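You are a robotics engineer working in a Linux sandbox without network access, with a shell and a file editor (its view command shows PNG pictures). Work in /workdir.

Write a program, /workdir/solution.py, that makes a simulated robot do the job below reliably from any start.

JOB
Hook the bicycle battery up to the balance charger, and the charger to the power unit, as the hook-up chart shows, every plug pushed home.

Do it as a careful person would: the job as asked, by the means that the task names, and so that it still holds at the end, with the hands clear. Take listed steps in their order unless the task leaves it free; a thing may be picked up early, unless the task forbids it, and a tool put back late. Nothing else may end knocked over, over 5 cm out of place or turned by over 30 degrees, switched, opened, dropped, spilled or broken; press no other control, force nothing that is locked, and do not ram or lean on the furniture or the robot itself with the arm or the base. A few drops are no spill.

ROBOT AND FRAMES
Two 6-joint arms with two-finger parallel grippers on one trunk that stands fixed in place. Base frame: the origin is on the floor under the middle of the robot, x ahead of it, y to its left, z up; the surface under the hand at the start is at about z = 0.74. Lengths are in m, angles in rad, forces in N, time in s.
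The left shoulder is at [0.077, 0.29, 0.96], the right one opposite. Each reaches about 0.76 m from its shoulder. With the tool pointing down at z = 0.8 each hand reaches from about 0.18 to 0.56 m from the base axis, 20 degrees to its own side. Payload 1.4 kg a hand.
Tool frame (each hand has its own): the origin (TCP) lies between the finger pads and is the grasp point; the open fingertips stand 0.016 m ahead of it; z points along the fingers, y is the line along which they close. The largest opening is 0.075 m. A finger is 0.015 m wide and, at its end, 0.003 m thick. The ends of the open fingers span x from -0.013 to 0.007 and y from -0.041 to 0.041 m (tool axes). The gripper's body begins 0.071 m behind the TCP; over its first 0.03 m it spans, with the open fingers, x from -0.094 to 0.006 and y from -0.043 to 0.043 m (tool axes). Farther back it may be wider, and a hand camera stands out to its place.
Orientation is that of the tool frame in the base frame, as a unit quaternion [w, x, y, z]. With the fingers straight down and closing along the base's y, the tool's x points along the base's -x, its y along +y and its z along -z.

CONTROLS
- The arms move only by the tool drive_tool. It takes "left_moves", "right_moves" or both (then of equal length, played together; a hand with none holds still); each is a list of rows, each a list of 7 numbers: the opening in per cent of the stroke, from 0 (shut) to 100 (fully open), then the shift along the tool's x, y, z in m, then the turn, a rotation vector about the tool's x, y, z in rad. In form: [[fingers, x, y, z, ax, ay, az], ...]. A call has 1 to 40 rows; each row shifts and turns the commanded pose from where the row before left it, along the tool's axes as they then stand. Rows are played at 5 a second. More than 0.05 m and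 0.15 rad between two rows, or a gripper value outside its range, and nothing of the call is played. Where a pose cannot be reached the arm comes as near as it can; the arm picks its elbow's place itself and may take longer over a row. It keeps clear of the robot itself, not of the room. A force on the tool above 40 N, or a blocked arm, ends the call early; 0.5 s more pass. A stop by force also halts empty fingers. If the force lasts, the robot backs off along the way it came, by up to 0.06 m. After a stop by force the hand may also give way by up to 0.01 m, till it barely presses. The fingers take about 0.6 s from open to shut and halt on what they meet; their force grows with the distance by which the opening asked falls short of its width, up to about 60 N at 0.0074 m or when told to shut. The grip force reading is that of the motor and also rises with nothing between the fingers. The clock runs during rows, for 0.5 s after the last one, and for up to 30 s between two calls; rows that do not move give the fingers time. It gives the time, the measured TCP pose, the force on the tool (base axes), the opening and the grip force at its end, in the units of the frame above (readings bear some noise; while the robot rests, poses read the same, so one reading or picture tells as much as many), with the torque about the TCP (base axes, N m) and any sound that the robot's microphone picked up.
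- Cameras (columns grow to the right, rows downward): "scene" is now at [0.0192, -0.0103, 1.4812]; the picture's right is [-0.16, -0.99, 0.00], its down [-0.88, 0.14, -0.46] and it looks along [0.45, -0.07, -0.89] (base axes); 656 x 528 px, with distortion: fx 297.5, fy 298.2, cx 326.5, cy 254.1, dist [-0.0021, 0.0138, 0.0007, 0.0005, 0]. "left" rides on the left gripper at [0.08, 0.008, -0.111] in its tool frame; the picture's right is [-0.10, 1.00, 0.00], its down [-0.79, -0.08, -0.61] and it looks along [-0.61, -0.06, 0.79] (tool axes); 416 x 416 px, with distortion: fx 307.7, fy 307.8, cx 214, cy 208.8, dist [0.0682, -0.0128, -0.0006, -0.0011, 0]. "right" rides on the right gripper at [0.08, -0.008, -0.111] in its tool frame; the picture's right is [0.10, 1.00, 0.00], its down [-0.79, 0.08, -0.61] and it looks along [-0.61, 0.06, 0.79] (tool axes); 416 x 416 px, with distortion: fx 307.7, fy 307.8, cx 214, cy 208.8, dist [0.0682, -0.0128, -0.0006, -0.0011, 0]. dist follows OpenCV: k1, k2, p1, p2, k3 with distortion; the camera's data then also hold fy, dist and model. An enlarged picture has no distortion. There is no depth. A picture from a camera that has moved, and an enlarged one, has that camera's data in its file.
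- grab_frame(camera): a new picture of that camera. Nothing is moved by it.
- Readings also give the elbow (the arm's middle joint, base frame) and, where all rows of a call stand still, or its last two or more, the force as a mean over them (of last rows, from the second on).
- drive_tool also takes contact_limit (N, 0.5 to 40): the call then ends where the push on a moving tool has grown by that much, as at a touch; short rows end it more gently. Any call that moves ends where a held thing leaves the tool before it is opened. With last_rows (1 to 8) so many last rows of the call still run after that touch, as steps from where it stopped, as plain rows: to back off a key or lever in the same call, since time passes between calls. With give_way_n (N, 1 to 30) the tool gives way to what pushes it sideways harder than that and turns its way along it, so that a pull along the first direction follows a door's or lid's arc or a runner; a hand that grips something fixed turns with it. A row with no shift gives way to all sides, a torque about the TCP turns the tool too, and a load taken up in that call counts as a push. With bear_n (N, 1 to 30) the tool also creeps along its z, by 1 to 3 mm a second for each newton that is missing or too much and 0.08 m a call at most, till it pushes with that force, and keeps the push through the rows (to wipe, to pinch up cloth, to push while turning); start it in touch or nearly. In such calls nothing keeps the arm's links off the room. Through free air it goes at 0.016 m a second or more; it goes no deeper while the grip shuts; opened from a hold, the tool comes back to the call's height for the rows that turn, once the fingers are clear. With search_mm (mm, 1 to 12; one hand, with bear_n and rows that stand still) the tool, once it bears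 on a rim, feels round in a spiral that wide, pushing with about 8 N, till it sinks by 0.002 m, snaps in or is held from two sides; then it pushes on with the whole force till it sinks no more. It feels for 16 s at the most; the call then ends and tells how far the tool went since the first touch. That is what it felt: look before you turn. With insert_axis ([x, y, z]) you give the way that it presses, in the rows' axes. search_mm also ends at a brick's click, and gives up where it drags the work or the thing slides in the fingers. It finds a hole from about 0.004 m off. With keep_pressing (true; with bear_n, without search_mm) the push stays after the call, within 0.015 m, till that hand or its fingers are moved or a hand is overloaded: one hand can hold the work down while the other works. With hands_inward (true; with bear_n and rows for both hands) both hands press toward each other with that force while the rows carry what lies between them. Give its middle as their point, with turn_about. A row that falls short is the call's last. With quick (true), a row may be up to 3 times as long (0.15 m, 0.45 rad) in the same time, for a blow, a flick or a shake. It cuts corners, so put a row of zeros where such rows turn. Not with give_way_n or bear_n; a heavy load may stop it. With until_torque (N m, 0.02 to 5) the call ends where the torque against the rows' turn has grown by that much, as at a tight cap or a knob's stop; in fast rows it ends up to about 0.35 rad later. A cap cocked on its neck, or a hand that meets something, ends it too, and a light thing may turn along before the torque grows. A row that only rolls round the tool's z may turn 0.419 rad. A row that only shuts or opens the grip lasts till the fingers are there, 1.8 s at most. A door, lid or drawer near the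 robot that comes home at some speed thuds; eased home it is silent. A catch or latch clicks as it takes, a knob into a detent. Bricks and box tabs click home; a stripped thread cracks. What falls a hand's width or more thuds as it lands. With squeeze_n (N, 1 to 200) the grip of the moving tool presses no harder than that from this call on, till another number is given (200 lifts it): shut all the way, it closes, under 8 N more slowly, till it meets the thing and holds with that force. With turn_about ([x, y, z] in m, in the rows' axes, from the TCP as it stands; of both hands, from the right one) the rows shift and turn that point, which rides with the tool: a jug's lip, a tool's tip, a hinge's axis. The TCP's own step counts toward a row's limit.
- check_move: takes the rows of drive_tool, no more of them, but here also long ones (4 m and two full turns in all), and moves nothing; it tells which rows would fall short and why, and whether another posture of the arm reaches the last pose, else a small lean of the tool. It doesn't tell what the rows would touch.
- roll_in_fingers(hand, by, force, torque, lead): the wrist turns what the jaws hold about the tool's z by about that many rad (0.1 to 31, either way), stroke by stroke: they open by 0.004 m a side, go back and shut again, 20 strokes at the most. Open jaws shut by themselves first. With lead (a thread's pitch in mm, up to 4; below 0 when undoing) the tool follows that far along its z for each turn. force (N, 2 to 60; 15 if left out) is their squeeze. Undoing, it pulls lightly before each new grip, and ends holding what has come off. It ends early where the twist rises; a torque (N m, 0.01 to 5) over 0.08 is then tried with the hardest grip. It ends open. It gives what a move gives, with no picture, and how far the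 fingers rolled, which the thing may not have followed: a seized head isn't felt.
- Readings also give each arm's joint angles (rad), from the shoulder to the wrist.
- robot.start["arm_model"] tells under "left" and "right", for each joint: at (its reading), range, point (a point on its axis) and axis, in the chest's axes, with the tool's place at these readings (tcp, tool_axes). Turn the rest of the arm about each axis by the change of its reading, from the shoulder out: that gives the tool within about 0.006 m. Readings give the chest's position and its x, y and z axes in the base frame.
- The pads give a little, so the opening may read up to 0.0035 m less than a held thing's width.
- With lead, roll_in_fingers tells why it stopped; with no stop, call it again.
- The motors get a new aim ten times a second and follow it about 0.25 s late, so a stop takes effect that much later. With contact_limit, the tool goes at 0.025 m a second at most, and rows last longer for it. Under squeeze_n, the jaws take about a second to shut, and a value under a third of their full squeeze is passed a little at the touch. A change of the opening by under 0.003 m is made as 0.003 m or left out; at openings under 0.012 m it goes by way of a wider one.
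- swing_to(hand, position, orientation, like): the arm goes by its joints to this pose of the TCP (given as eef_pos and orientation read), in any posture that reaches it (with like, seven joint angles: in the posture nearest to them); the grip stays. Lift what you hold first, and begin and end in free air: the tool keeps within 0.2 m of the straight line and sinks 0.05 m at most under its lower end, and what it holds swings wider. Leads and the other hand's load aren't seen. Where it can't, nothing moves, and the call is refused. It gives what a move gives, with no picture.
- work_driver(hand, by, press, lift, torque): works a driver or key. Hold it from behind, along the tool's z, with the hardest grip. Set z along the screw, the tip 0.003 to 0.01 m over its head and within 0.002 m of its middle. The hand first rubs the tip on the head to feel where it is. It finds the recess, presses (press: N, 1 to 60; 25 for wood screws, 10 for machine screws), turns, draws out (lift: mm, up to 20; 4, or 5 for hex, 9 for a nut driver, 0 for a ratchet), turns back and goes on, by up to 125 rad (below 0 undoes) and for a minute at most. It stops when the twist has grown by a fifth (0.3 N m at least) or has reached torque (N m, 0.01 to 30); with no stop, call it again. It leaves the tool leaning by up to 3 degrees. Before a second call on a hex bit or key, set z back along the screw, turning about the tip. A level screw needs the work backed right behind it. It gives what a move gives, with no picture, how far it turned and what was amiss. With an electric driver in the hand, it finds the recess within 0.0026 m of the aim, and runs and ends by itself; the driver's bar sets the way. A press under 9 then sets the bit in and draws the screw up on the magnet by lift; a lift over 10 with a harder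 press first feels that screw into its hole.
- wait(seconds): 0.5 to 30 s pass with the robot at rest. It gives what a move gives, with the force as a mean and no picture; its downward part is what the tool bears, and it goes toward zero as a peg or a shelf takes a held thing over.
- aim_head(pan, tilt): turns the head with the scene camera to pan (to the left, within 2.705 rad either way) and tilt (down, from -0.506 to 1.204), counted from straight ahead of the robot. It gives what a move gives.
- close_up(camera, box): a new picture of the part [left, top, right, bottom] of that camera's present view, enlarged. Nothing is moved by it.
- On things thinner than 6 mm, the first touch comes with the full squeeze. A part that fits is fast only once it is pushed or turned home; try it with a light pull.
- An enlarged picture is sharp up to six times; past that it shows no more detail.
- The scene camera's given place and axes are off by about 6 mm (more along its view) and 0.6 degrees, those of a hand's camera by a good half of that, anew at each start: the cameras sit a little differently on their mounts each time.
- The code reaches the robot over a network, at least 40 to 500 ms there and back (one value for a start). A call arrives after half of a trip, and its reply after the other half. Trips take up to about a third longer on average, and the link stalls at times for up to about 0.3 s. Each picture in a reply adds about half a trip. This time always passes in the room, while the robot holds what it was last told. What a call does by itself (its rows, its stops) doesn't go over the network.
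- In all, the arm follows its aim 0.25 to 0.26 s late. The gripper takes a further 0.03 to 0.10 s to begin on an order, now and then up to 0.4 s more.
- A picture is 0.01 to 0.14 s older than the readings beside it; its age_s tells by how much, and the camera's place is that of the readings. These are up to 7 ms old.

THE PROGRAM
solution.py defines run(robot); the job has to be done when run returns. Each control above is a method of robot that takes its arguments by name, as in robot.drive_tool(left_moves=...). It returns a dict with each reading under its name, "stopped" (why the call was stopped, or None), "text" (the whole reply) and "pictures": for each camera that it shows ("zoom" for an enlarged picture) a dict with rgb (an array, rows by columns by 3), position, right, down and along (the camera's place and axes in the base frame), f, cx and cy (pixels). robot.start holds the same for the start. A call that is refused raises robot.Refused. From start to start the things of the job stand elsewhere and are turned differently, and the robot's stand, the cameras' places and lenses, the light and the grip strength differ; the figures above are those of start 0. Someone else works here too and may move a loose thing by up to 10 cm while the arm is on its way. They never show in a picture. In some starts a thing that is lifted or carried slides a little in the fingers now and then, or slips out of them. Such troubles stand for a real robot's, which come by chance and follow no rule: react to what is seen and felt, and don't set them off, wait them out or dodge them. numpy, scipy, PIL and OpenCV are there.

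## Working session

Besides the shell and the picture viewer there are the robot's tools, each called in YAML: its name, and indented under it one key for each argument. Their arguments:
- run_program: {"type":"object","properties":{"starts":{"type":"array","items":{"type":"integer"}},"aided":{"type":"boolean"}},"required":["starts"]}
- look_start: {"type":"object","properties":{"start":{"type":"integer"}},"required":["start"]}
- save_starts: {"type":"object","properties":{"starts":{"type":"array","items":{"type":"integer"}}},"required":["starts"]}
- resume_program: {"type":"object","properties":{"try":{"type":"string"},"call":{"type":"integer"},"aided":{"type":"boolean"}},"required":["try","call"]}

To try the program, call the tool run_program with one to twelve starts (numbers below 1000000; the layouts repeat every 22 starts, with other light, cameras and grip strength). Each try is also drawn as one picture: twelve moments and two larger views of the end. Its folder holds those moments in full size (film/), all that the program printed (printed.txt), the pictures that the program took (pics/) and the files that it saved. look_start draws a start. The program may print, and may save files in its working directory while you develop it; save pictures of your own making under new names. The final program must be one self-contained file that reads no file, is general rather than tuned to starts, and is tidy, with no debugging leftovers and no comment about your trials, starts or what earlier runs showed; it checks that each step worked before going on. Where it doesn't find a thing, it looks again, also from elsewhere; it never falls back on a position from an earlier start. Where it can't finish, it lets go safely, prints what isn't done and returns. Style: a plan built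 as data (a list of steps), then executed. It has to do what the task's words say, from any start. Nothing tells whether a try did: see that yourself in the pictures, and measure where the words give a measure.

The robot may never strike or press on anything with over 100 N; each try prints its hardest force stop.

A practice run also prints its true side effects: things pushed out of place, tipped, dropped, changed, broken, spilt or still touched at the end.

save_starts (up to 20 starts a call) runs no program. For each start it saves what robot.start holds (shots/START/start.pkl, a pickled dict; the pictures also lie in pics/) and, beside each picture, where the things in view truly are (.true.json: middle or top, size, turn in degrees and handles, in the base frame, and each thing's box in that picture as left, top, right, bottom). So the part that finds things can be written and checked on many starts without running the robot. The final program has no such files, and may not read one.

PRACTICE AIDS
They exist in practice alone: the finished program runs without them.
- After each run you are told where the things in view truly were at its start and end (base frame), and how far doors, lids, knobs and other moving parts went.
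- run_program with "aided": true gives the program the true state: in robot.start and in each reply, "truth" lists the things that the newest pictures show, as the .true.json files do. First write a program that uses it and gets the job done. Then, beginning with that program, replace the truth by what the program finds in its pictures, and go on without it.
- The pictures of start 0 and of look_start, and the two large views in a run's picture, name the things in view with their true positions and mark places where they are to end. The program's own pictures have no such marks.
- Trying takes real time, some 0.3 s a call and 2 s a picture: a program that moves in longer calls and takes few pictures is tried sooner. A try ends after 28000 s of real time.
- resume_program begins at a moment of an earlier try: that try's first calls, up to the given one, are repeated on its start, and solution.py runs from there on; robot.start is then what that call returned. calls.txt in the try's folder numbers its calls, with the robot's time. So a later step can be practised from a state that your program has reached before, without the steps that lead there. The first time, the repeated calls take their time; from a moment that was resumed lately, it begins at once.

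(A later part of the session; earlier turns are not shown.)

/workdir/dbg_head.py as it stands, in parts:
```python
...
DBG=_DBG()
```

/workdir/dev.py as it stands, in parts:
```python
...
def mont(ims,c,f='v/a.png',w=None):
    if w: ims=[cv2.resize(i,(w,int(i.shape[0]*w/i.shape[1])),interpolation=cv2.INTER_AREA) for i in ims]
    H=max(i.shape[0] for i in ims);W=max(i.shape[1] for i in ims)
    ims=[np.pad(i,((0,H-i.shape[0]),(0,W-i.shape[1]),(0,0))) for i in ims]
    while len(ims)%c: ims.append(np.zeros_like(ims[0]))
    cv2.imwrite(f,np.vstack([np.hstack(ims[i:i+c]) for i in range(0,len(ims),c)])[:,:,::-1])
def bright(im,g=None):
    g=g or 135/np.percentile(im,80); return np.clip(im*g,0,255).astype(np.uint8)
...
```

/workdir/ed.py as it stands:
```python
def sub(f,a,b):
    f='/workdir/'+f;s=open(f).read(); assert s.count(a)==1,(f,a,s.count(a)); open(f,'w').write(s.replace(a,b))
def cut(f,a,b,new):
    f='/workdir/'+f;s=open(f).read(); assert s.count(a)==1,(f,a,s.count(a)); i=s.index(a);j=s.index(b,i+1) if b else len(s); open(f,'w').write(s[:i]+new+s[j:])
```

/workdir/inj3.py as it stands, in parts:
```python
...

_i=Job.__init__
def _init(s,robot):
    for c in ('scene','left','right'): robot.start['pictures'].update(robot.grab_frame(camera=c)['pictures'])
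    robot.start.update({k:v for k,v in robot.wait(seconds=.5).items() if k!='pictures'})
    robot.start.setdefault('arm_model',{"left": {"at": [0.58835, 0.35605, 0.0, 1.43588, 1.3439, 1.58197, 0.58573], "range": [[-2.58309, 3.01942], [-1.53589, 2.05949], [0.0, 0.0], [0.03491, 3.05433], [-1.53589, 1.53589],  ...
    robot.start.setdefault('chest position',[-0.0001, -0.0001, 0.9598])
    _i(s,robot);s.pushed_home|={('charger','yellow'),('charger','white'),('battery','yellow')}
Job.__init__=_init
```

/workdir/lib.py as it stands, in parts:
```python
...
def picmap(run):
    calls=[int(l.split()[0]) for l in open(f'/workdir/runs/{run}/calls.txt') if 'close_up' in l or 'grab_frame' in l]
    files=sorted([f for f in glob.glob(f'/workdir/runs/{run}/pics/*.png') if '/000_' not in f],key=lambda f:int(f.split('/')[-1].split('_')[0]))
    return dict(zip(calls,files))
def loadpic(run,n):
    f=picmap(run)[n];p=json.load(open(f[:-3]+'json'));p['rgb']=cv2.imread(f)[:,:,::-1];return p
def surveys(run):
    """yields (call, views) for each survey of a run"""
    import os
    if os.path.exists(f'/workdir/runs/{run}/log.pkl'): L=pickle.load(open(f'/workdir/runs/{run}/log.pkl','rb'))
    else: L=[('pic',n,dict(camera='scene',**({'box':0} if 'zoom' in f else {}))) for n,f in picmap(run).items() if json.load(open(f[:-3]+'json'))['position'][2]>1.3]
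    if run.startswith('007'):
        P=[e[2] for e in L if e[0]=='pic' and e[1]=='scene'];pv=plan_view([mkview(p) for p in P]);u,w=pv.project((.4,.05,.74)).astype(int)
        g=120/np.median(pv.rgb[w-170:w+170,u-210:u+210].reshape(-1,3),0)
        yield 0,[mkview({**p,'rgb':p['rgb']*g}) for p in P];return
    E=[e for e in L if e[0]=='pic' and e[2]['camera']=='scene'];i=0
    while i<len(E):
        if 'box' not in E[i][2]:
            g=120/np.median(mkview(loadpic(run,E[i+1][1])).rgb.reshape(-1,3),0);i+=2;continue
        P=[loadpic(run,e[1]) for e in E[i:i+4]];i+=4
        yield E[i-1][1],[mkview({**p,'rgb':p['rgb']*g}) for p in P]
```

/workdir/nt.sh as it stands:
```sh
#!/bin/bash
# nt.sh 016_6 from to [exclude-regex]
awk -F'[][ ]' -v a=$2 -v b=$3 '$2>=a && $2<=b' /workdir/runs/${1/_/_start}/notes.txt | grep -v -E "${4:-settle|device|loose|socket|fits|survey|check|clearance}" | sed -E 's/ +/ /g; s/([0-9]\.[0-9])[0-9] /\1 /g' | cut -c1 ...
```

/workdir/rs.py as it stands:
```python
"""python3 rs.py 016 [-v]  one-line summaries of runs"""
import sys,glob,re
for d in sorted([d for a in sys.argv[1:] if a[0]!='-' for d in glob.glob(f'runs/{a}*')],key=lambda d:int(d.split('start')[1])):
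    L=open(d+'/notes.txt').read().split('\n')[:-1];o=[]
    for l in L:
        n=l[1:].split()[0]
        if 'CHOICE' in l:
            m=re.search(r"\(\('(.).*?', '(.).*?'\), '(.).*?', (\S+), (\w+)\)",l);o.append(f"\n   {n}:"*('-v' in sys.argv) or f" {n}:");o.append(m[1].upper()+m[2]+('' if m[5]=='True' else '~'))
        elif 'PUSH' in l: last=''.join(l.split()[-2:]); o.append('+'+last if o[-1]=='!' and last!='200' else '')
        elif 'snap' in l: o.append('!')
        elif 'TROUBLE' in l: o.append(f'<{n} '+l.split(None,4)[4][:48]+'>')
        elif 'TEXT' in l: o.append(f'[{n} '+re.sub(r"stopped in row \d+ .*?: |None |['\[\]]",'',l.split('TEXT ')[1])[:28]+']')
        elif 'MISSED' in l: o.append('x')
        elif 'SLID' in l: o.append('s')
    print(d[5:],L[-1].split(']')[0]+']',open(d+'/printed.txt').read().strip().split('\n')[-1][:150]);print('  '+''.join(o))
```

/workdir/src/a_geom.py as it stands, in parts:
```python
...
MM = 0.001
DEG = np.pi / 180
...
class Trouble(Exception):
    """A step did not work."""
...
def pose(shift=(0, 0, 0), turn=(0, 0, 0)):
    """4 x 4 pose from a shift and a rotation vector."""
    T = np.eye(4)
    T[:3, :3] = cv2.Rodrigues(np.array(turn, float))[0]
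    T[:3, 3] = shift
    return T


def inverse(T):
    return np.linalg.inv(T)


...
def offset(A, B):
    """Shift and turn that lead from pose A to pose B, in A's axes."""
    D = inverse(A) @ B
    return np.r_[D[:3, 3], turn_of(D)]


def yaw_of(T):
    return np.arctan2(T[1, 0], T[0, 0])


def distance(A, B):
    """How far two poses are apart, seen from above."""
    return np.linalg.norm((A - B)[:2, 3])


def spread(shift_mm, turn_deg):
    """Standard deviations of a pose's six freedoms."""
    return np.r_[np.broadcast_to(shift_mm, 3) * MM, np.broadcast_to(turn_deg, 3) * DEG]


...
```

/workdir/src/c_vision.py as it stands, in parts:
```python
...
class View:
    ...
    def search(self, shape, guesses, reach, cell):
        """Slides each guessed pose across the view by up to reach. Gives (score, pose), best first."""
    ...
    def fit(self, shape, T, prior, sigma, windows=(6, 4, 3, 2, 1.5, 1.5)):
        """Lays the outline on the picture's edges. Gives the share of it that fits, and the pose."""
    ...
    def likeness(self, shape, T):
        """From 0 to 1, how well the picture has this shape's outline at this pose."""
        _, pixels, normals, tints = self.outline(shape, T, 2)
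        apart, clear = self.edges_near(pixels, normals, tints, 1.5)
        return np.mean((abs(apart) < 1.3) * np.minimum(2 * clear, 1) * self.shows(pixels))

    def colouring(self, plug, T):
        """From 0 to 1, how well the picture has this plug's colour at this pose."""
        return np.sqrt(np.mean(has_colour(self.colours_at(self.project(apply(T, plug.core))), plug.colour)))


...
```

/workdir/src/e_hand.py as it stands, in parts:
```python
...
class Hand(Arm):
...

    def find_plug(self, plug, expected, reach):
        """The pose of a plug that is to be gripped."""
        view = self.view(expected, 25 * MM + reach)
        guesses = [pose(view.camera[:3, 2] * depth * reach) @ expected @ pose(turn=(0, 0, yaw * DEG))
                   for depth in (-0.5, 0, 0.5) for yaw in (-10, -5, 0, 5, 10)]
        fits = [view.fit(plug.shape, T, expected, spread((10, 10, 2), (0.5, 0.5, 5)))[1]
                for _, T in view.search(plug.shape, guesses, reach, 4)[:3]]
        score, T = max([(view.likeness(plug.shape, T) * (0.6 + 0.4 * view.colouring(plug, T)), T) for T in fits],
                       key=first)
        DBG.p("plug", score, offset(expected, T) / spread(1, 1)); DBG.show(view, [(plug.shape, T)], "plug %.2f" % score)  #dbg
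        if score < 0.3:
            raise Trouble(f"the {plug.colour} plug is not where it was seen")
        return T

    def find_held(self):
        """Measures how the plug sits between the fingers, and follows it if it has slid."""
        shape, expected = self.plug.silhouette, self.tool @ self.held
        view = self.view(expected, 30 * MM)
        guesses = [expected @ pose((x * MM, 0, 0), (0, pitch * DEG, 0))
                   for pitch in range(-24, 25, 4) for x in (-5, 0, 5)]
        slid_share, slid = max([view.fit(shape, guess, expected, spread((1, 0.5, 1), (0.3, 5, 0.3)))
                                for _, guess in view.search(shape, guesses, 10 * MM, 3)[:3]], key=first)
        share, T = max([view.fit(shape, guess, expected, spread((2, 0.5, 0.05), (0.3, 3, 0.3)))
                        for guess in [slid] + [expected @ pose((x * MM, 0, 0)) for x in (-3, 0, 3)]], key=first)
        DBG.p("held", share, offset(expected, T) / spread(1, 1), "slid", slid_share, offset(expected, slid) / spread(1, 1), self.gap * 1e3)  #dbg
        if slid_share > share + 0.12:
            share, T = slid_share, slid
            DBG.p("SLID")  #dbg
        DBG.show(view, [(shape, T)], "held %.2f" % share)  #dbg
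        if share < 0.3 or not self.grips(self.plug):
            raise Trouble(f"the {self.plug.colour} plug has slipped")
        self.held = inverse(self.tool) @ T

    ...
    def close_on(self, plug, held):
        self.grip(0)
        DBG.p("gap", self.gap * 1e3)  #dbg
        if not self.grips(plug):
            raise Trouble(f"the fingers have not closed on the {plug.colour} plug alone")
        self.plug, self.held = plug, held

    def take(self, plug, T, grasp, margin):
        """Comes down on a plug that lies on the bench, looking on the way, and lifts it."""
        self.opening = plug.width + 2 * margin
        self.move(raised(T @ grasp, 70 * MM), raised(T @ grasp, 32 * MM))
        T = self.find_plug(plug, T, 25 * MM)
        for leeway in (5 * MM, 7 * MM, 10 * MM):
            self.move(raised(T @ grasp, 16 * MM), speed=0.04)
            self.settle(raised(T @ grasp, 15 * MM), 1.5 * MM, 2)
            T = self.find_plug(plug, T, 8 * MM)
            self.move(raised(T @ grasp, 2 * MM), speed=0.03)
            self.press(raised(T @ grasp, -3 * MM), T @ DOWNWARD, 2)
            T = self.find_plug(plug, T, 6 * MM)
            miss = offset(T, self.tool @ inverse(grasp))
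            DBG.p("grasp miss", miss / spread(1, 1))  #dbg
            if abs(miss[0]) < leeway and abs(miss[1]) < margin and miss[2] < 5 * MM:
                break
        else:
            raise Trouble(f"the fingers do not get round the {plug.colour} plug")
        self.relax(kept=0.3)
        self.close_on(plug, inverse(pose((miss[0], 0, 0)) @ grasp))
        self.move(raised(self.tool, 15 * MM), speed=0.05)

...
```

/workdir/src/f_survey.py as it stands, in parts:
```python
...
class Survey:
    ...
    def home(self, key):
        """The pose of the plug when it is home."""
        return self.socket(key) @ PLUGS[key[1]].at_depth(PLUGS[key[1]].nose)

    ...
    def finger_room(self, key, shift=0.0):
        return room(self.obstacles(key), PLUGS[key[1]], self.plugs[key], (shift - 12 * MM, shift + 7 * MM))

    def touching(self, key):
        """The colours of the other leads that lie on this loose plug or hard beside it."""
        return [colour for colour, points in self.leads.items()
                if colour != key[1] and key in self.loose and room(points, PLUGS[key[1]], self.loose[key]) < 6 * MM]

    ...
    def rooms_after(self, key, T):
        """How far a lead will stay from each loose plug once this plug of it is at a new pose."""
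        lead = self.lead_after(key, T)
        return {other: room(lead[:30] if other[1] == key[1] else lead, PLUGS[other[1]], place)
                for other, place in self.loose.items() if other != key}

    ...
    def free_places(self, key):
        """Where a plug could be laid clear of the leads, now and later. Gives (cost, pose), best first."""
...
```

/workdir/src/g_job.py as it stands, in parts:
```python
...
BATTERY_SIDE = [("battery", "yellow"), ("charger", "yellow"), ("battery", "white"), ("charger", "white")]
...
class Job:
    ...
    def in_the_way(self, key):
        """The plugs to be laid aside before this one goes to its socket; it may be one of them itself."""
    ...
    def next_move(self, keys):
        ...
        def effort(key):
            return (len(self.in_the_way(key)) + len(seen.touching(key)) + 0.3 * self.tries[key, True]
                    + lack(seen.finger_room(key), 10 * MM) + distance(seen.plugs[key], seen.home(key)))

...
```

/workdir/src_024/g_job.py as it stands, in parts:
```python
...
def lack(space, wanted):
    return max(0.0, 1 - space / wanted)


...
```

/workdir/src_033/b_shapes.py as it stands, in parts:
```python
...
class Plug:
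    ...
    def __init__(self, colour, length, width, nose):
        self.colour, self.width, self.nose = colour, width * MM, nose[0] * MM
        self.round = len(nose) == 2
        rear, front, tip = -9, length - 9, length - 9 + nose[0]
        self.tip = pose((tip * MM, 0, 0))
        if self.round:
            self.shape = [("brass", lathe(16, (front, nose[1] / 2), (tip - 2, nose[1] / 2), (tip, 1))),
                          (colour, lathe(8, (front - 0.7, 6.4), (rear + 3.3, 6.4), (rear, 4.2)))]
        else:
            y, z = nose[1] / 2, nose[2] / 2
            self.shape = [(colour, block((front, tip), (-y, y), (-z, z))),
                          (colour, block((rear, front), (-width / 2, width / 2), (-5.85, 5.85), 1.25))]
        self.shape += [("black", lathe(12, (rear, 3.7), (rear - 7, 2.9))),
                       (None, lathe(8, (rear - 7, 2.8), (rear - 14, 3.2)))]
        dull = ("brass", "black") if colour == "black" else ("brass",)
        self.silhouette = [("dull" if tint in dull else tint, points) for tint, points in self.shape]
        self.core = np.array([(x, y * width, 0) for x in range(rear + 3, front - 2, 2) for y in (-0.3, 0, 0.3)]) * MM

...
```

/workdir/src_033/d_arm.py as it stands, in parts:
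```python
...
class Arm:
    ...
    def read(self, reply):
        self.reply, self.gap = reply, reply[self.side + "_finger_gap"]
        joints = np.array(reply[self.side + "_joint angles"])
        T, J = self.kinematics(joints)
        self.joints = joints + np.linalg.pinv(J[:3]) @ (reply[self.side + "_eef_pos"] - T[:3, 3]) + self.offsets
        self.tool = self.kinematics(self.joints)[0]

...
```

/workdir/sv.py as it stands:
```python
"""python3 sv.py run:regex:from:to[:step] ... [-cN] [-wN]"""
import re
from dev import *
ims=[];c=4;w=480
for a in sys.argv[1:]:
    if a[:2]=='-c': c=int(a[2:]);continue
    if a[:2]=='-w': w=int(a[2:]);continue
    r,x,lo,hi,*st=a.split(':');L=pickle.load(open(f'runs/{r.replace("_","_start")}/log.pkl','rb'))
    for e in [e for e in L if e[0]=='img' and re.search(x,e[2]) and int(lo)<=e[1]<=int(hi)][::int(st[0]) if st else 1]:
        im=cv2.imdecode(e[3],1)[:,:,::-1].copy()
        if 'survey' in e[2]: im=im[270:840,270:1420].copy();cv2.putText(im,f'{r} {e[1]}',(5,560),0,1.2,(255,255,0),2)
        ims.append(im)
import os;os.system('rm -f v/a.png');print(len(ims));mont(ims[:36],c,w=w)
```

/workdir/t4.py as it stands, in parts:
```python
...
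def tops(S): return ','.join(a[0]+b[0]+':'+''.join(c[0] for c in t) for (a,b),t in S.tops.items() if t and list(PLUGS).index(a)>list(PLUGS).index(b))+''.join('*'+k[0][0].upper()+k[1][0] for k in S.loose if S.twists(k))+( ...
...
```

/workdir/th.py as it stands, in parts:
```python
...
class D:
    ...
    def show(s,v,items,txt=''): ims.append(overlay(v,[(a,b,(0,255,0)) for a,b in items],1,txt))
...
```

View /workdir/v/a.png

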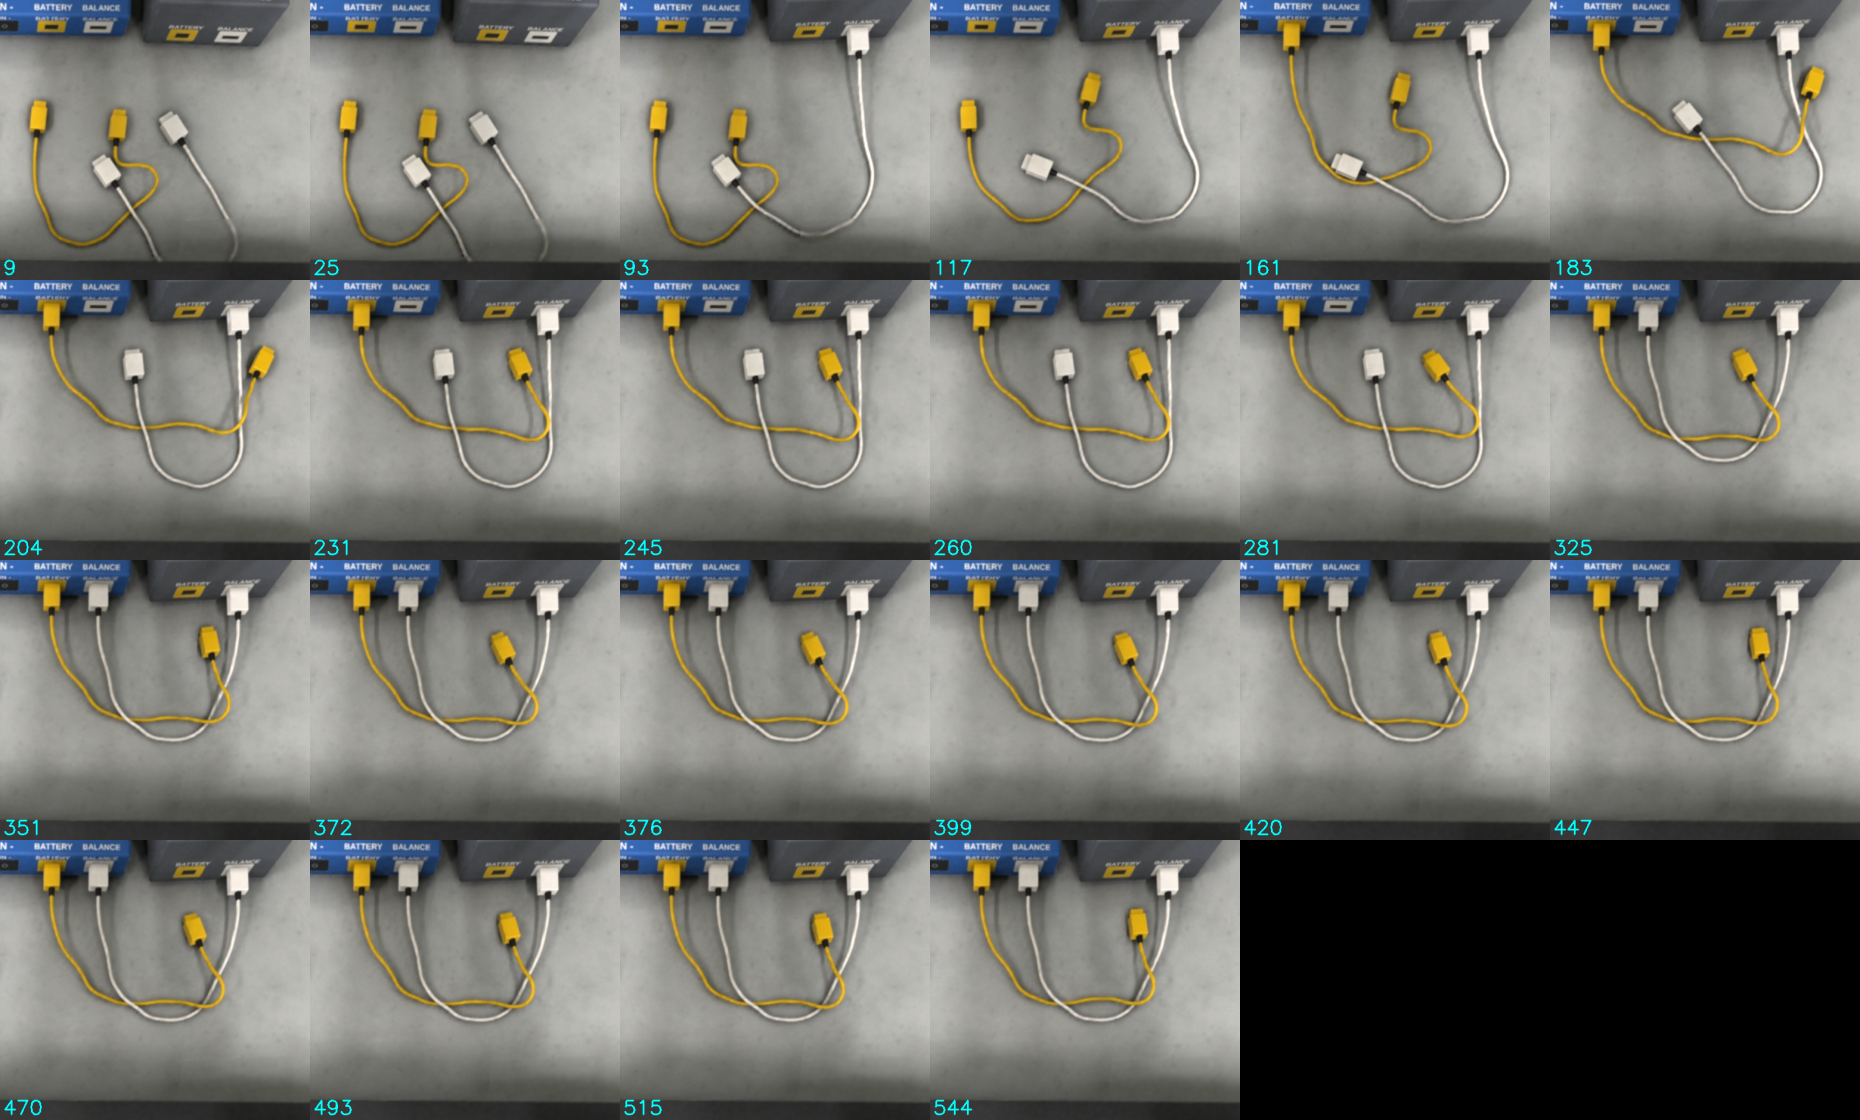

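```bash
cd /workdir && cat > hp.py <<'E'
"""python3 hp.py run from:to ...: hand pictures of a try"""
from lib import *
run=sys.argv[1].replace('_','_start');ims=[]
for a in sys.argv[2:]:
    lo,hi=map(int,a.split(':'))
    for n in picmap(run):
        if lo<=n<=hi:
            p=loadpic(run,n)
            if p['position'][2]<1.3:
                im=bright(p['rgb']).copy();cv2.putText(im,str(n),(5,30),0,1,(0,255,255),2);ims.append(im)
print(len(ims));mont(ims,7,w=260)
E
rm -f v/a.png; python3 hp.py 033_120 161:260 325:351
```

```text
22
```

View /workdir/v/a.png

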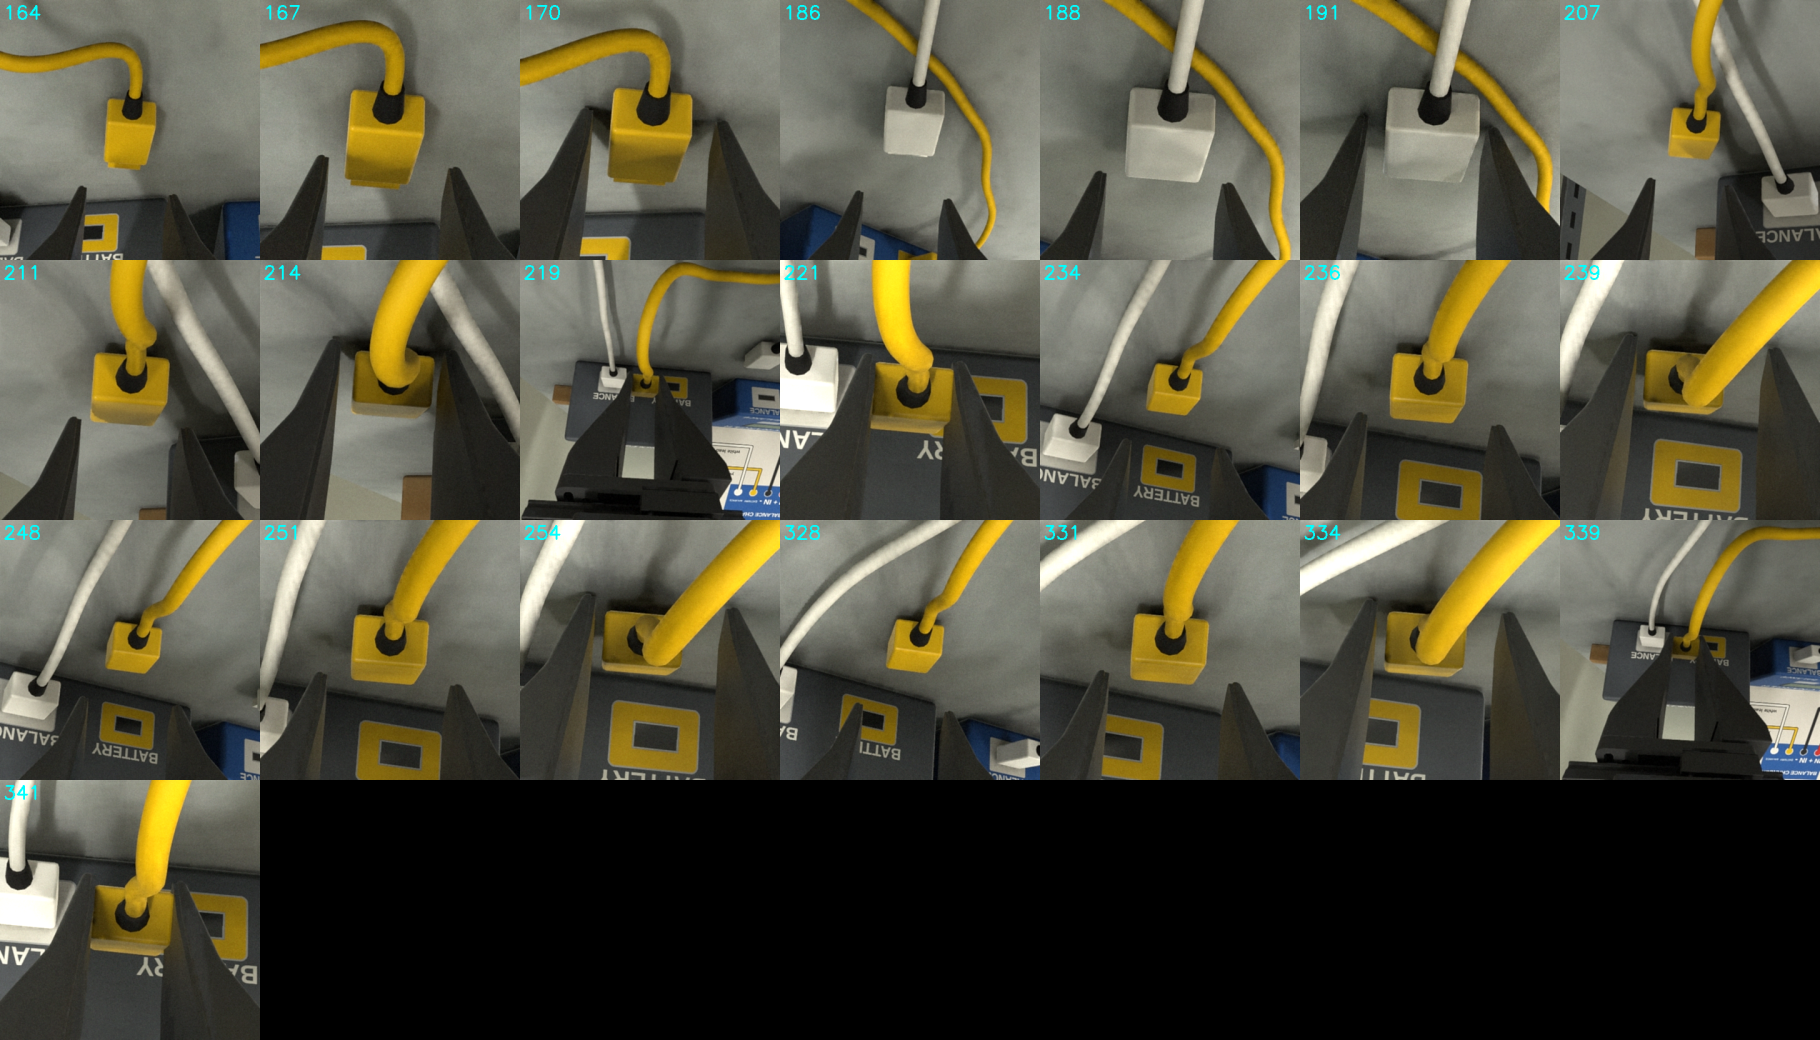

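```bash
cd /workdir && cat > t9.py <<'E'
import lib,t4
from lib import *
np.set_printoptions(precision=0,suppress=True)
for arg in sys.argv[1:]:
  run,_,calls=arg.partition(':');run=run.replace('_','_start');S=None
  for n,v in surveys(run):
    if str(n) not in calls.split(','): continue
    S=t4.get(run,n,v,S);print(run,n,t4.tops(S))
    J=Job.__new__(Job);J.seen=S;J.tries=collections.Counter()
    for k in S.loose:
        if k in BATTERY_SIDE:
            nm=lambda k:k[0][0].upper()+k[1][0]
            print('  ',nm(k),S.plugs[k][:2,3]*1e3,round(yaw_of(S.plugs[k])/DEG),'touch',S.touching(k),'room %.0f'%(S.finger_room(k)*1e3),'way',[nm(o) for o in J.in_the_way(k)],'after',{nm(o):round(r*1e3) for o,r in S.rooms_after(k,S.home(k)).items() if r<.05},'dist %.2f'%distance(S.plugs[k],S.home(k)),'free',[(round(float(c),1),T[:2,3]*1e3) for c,T in S.free_places(k)[:2]])
E
python3 t9.py 033_120:93,117,161 026_98:$(python3 -c "
from lib import *
print(','.join(str(n) for n,v in surveys('026_start98') if 60<n<100))")
```

```text
033_start120 93 wy:w
   By [ 343. -136.] -7 touch [] room 19 way [] after {'Cb': 50, 'Cw': 15} dist 0.12 free [(0.2, array([ 391., -186.])), (0.2, array([ 376., -176.]))]
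   Cy [353. -43.] -6 touch [] room 44 way ['Cw'] after {'Cw': 1} dist 0.09 free [(2.9, array([361., -63.])), (2.9, array([391., -63.]))]
   Cw [ 293. -126.] 37 touch ['yellow'] room 4 way ['By', 'Cy', 'Cw', 'By'] after {'By': 0} dist 0.15 free [(1.7, array([376., -96.])), (1.8, array([ 391., -176.]))]
033_start120 117 wy:w
   By [ 385. -184.] -15 touch [] room 77 way [] after {'Cw': 22} dist 0.06 free [(0.1, array([ 391., -184.])), (0.1, array([ 391., -194.]))]
   Cy [353. -44.] 1 touch [] room 46 way [] after {'Cw': 14} dist 0.09 free [(0.2, array([391., -54.])), (0.2, array([376., -54.]))]
   Cw [ 300. -130.] 68 touch [] room 33 way [] after {} dist 0.14 free [(0.3, array([ 376., -120.])), (0.3, array([ 361., -120.]))]
033_start120 161 wy:w
   By [ 385. -184.] -15 touch [] room 77 way ['Cw'] after {'Cw': 0} dist 0.06 free [(1.5, array([ 391., -324.])), (1.8, array([ 391., -334.]))]
   Cw [ 300. -130.] 67 touch ['yellow'] room 2 way ['By', 'Cw'] after {'By': 50} dist 0.14 free [(0.3, array([ 331., -140.])), (0.4, array([ 346., -130.]))]
026_start98 72 wy:w
   Cy [357. -38.] -5 touch [] room 44 way ['Cw'] after {'Cw': 2} dist 0.09 free [(2.8, array([394., -58.])), (2.8, array([394., -48.]))]
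   By [ 349. -132.] -6 touch [] room 19 way [] after {'Cw': 14} dist 0.12 free [(0.2, array([ 394., -182.])), (0.2, array([ 379., -172.]))]
   Cw [ 298. -123.] 36 touch ['yellow'] room 5 way ['By', 'Cy', 'Cw', 'By'] after {'By': 0} dist 0.15 free [(1.6, array([379., -93.])), (1.8, array([ 394., -173.]))]
026_start98 93 wy:w
   By [ 389. -177.] -16 touch [] room 77 way [] after {'Cw': 19} dist 0.06 free [(0.1, array([ 394., -177.])), (0.1, array([ 394., -187.]))]
   Cy [358. -38.] -1 touch [] room 46 way ['Cw'] after {'Cw': 11} dist 0.09 free [(0.2, array([394., -48.])), (0.2, array([379., -48.]))]
   Cw [ 304. -127.] 67 touch [] room 30 way [] after {'By': 46} dist 0.14 free [(0.3, array([ 364., -117.])), (0.3, array([ 379., -117.]))]
```

```bash
cd /workdir && PYTHONPATH=. python3 - <<'E'
from ed import *
cut('src/e_hand.py',"    def find_plug(self","    def find_held",'''    def find_plug(self, plug, expected, reach):
        """The pose of a plug that is to be gripped. It lies level, unless its lead lifts its tail."""
        view = self.view(expected, 25 * MM + reach)

        def best_fit(prior, play):
            guesses = [pose(view.camera[:3, 2] * depth * reach) @ prior @ pose(turn=(0, 0, yaw * DEG))
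                       for depth in (-0.5, 0, 0.5) for yaw in (-10, -5, 0, 5, 10)]
            fits = [view.fit(plug.shape, T, prior, spread((10, 10, 2), (0.5, play, 5)))[1]
                    for _, T in view.search(plug.shape, guesses, reach, 4)[:3]]
            return max([(view.likeness(plug.shape, T) * (0.6 + 0.4 * view.colouring(plug, T)), T) for T in fits],
                       key=first)

        score, T = best_fit(expected, 0.5)
        if score < 0.85:
            priors = [expected @ pose(plug.chin, (0, pitch * DEG + np.arcsin(expected[2, 0]), 0)) @ pose(-plug.chin)
                      for pitch in (0, 6, 12, 18)]
            pitched = max([best_fit(prior, 1) for prior in priors], key=first)
            DBG.p("pitched", score, pitched[0], -np.arcsin(pitched[1][2, 0]) / DEG, "TAIL" * int(pitched[0] > score + 0.15))  #dbg
            if pitched[0] > score + 0.15:
                score, T = pitched
        DBG.p("plug", score, offset(expected, T) / spread(1, 1)); DBG.show(view, [(plug.shape, T)], "plug %.2f" % score)  #dbg
        if score < 0.3:
            raise Trouble(f"the {plug.colour} plug is not where it was seen")
        return T

''')
sub('src/b_shapes.py',"        self.tip = pose((tip * MM, 0, 0))\n","        self.tip = pose((tip * MM, 0, 0))\n        self.chin = np.array([front, 0, -6]) * MM       # the edge that it tips over\n")
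sub('src/g_job.py',"""            return (len(self.in_the_way(key)) + len(seen.touching(key)) + 0.3 * self.tries[key, True]
                    + lack(seen.finger_room(key), 10 * MM) + distance(seen.plugs[key], seen.home(key)))""",
"""            room_left = min(seen.rooms_after(key, seen.home(key)).values(), default=1.0)
            return (len(self.in_the_way(key)) + len(seen.touching(key)) + 0.3 * self.tries[key, True]
                    + lack(seen.finger_room(key), 10 * MM) + 0.5 * lack(max(room_left, 14 * MM), 30 * MM)
                    + distance(seen.plugs[key], seen.home(key)))""")
E
python3 - <<'E'
s=open('/workdir/inj3.py').read()
s=s[s.index('_i=Job.__init__'):].replace("('battery','yellow')","('battery','white')")
open('/workdir/inj4.py','w').write('\n'+s)
E
./build.sh dev inj4.py; sed -n '323,328p' runs/033_start120/calls.txt
```

```text
1424 solution.py
323 513.5 s close_up
324 513.9 s close_up
325 514.2 s close_up
326 521.3 s check_move
327 524.6 s drive_tool
328 524.9 s close_up
```

resume_program:
  try: "033_start120"
  call: 325

```text
start 120: the program ran to its end; ended at 957 s after 302 calls; force stops 0; side effects: none; picture: runs/034_start120/film.png
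truly, at the start (base frame, m): red lead middle [0.255, 0.256, 0.743]; red plug middle [0.374, 0.238, 0.746], turned -122.0 degrees; red plug middle [0.324, 0.158, 0.746], turned -122.0 degrees; black lead middle [0.24, 0.056, 0.743]; black plug middle [0.346, 0.111, 0.746], turned -86.0 degrees; black plug middle [0.353, 0.017, 0.746], turned -86.0 degrees; yellow lead middle [0.264, -0.107, 0.747]; yellow plug middle [0.358, -0.044, 0.746], turned -95.0 degrees; yellow plug middle [0.349, -0.138, 0.746], turned -95.0 degrees; white lead middle [0.231, -0.222, 0.743]; white plug middle [0.295, -0.124, 0.746], turned -56.0 degrees; white plug middle [0.347, -0.202, 0.746], turned -56.0 degrees; grey bicycle battery middle [0.496, -0.238, 0.78], turned -91.0 degrees; green power unit middle [0.498, 0.223, 0.775], turned -92.0 degrees; blue balance charger middle [0.505, -0.03, 0.761], turned -90.0 degrees; teal cell middle [0.265, 0.423, 0.755], turned -90.0 degrees
truly, at the end (base frame, m): red lead middle [0.348, 0.151, 0.751]; red plug middle [0.449, 0.249, 0.761], turned -90.0 degrees; red plug middle [0.449, 0.051, 0.761], turned -90.0 degrees; black lead middle [0.348, 0.094, 0.75]; black plug middle [0.449, 0.193, 0.761], turned -90.0 degrees; black plug middle [0.449, -0.003, 0.761], turned -90.0 degrees; yellow lead middle [0.354, -0.151, 0.754]; yellow plug middle [0.447, -0.057, 0.761], turned -90.0 degrees; yellow plug middle [0.447, -0.212, 0.761], turned -90.0 degrees; white lead middle [0.343, -0.19, 0.75]; white plug middle [0.446, -0.111, 0.761], turned -90.0 degrees; white plug middle [0.446, -0.268, 0.761], turned -91.0 degrees; teal cell middle [0.265, 0.423, 0.755], turned -90.0 degrees; teal cell middle [0.265, 0.459, 0.755], turned -90.0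 degrees; teal cell middle [0.265, 0.495, 0.755], turned -90.0 degrees; teal cell middle [0.265, 0.531, 0.755], turned -90.0 degrees
All eight plugs are home.
```

```bash
cd /workdir; python3 rs.py 034; ./nt.sh 034_120 30 85 | grep "CHOICE\|pitched\|miss\|held\|clearance\|snap" | cut -c1-150; grep -c pitched runs/034*/notes.txt; grep TAIL runs/034*/notes.txt; grep pitched runs/034*/notes.txt | awk '{printf "%s/%s/%d ",$4,$5,$6}'; python3 sv.py '034_120:plug|held:30:60' -c5 -w300
```

```text
034_start120 [302 956] All eight plugs are home.
   34:Bys! 79:Cb!+202 127:Pr! 171:Cr~ 193:Pb~ 214:Cr!+202 260:Pb!+140
[34 557] CHOICE (('battery', 'yellow'), 'right', 0, True) tilt 38.0 cost 0.4 space 28.3 [ 391.9 -228.09] 26.5 -> [ 433.7 -215.26]
[36 568] pitched 0.4 0.9 11.2 TAIL
[43 578] grasp miss [-3.0 2.9 -4.1 0.2 1.3 0.29]
[51 590] held 0.5 [11.2 0.4 0.9 -0.2 -4.5 0.02] slid 0.8 [ 0.4 -0.0 4.5 -0.0 -1.3 0.15] 16.90
[70 614] TEXT None ['heard: snap']
[79 622] CHOICE (('charger', 'black'), 'right', 0, True) tilt 30.0 cost 0.4 space 80.0 [343.3 15.6] 3.7 -> [437.5 -4.2 ]
[85 637] pitched 0.8 0.8 -0.3 
10
[36 568] pitched 0.46 0.95 11.28 TAIL
[216 837] pitched 0.65 0.93 4.88 TAIL
0.46/0.95/11 0.83/0.82/0 0.83/0.83/0 0.83/0.84/0 0.84/0.84/0 0.78/0.81/3 0.70/0.71/5 0.65/0.93/4 0.83/0.83/4 0.84/0.84/4 4
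```

View /workdir/v/a.png

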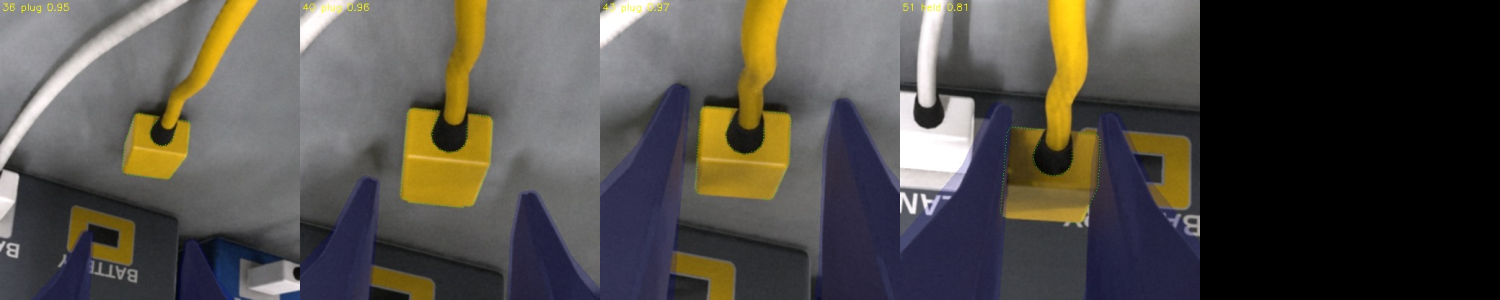

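```bash
cd /workdir && grep -h "grasp miss" runs/02[456]*/notes.txt | sed 's/.*miss \[//' | awk '{print $3}' | sort -g | awk '{a[NR]=$1} END{print NR, a[1],a[2],a[3],a[4],a[8],a[int(NR/2)]}'; PYTHONPATH=. python3 - <<'E'
from ed import *
sub('src/e_hand.py',"""        self.close_on(plug, inverse(pose((miss[0], 0, 0)) @ grasp))""",
"""        sunk = miss[2] if miss[2] < -2.5 * MM else 0.0      # the fingertips pass a lifted tail
        self.close_on(plug, inverse(pose((miss[0], 0, sunk)) @ grasp))""")
E
./build.sh dev; cp -r src src_035
```

```text
404 -3.11 -1.66 -1.39 -1.16 -0.91 0.17
1416 solution.py
```

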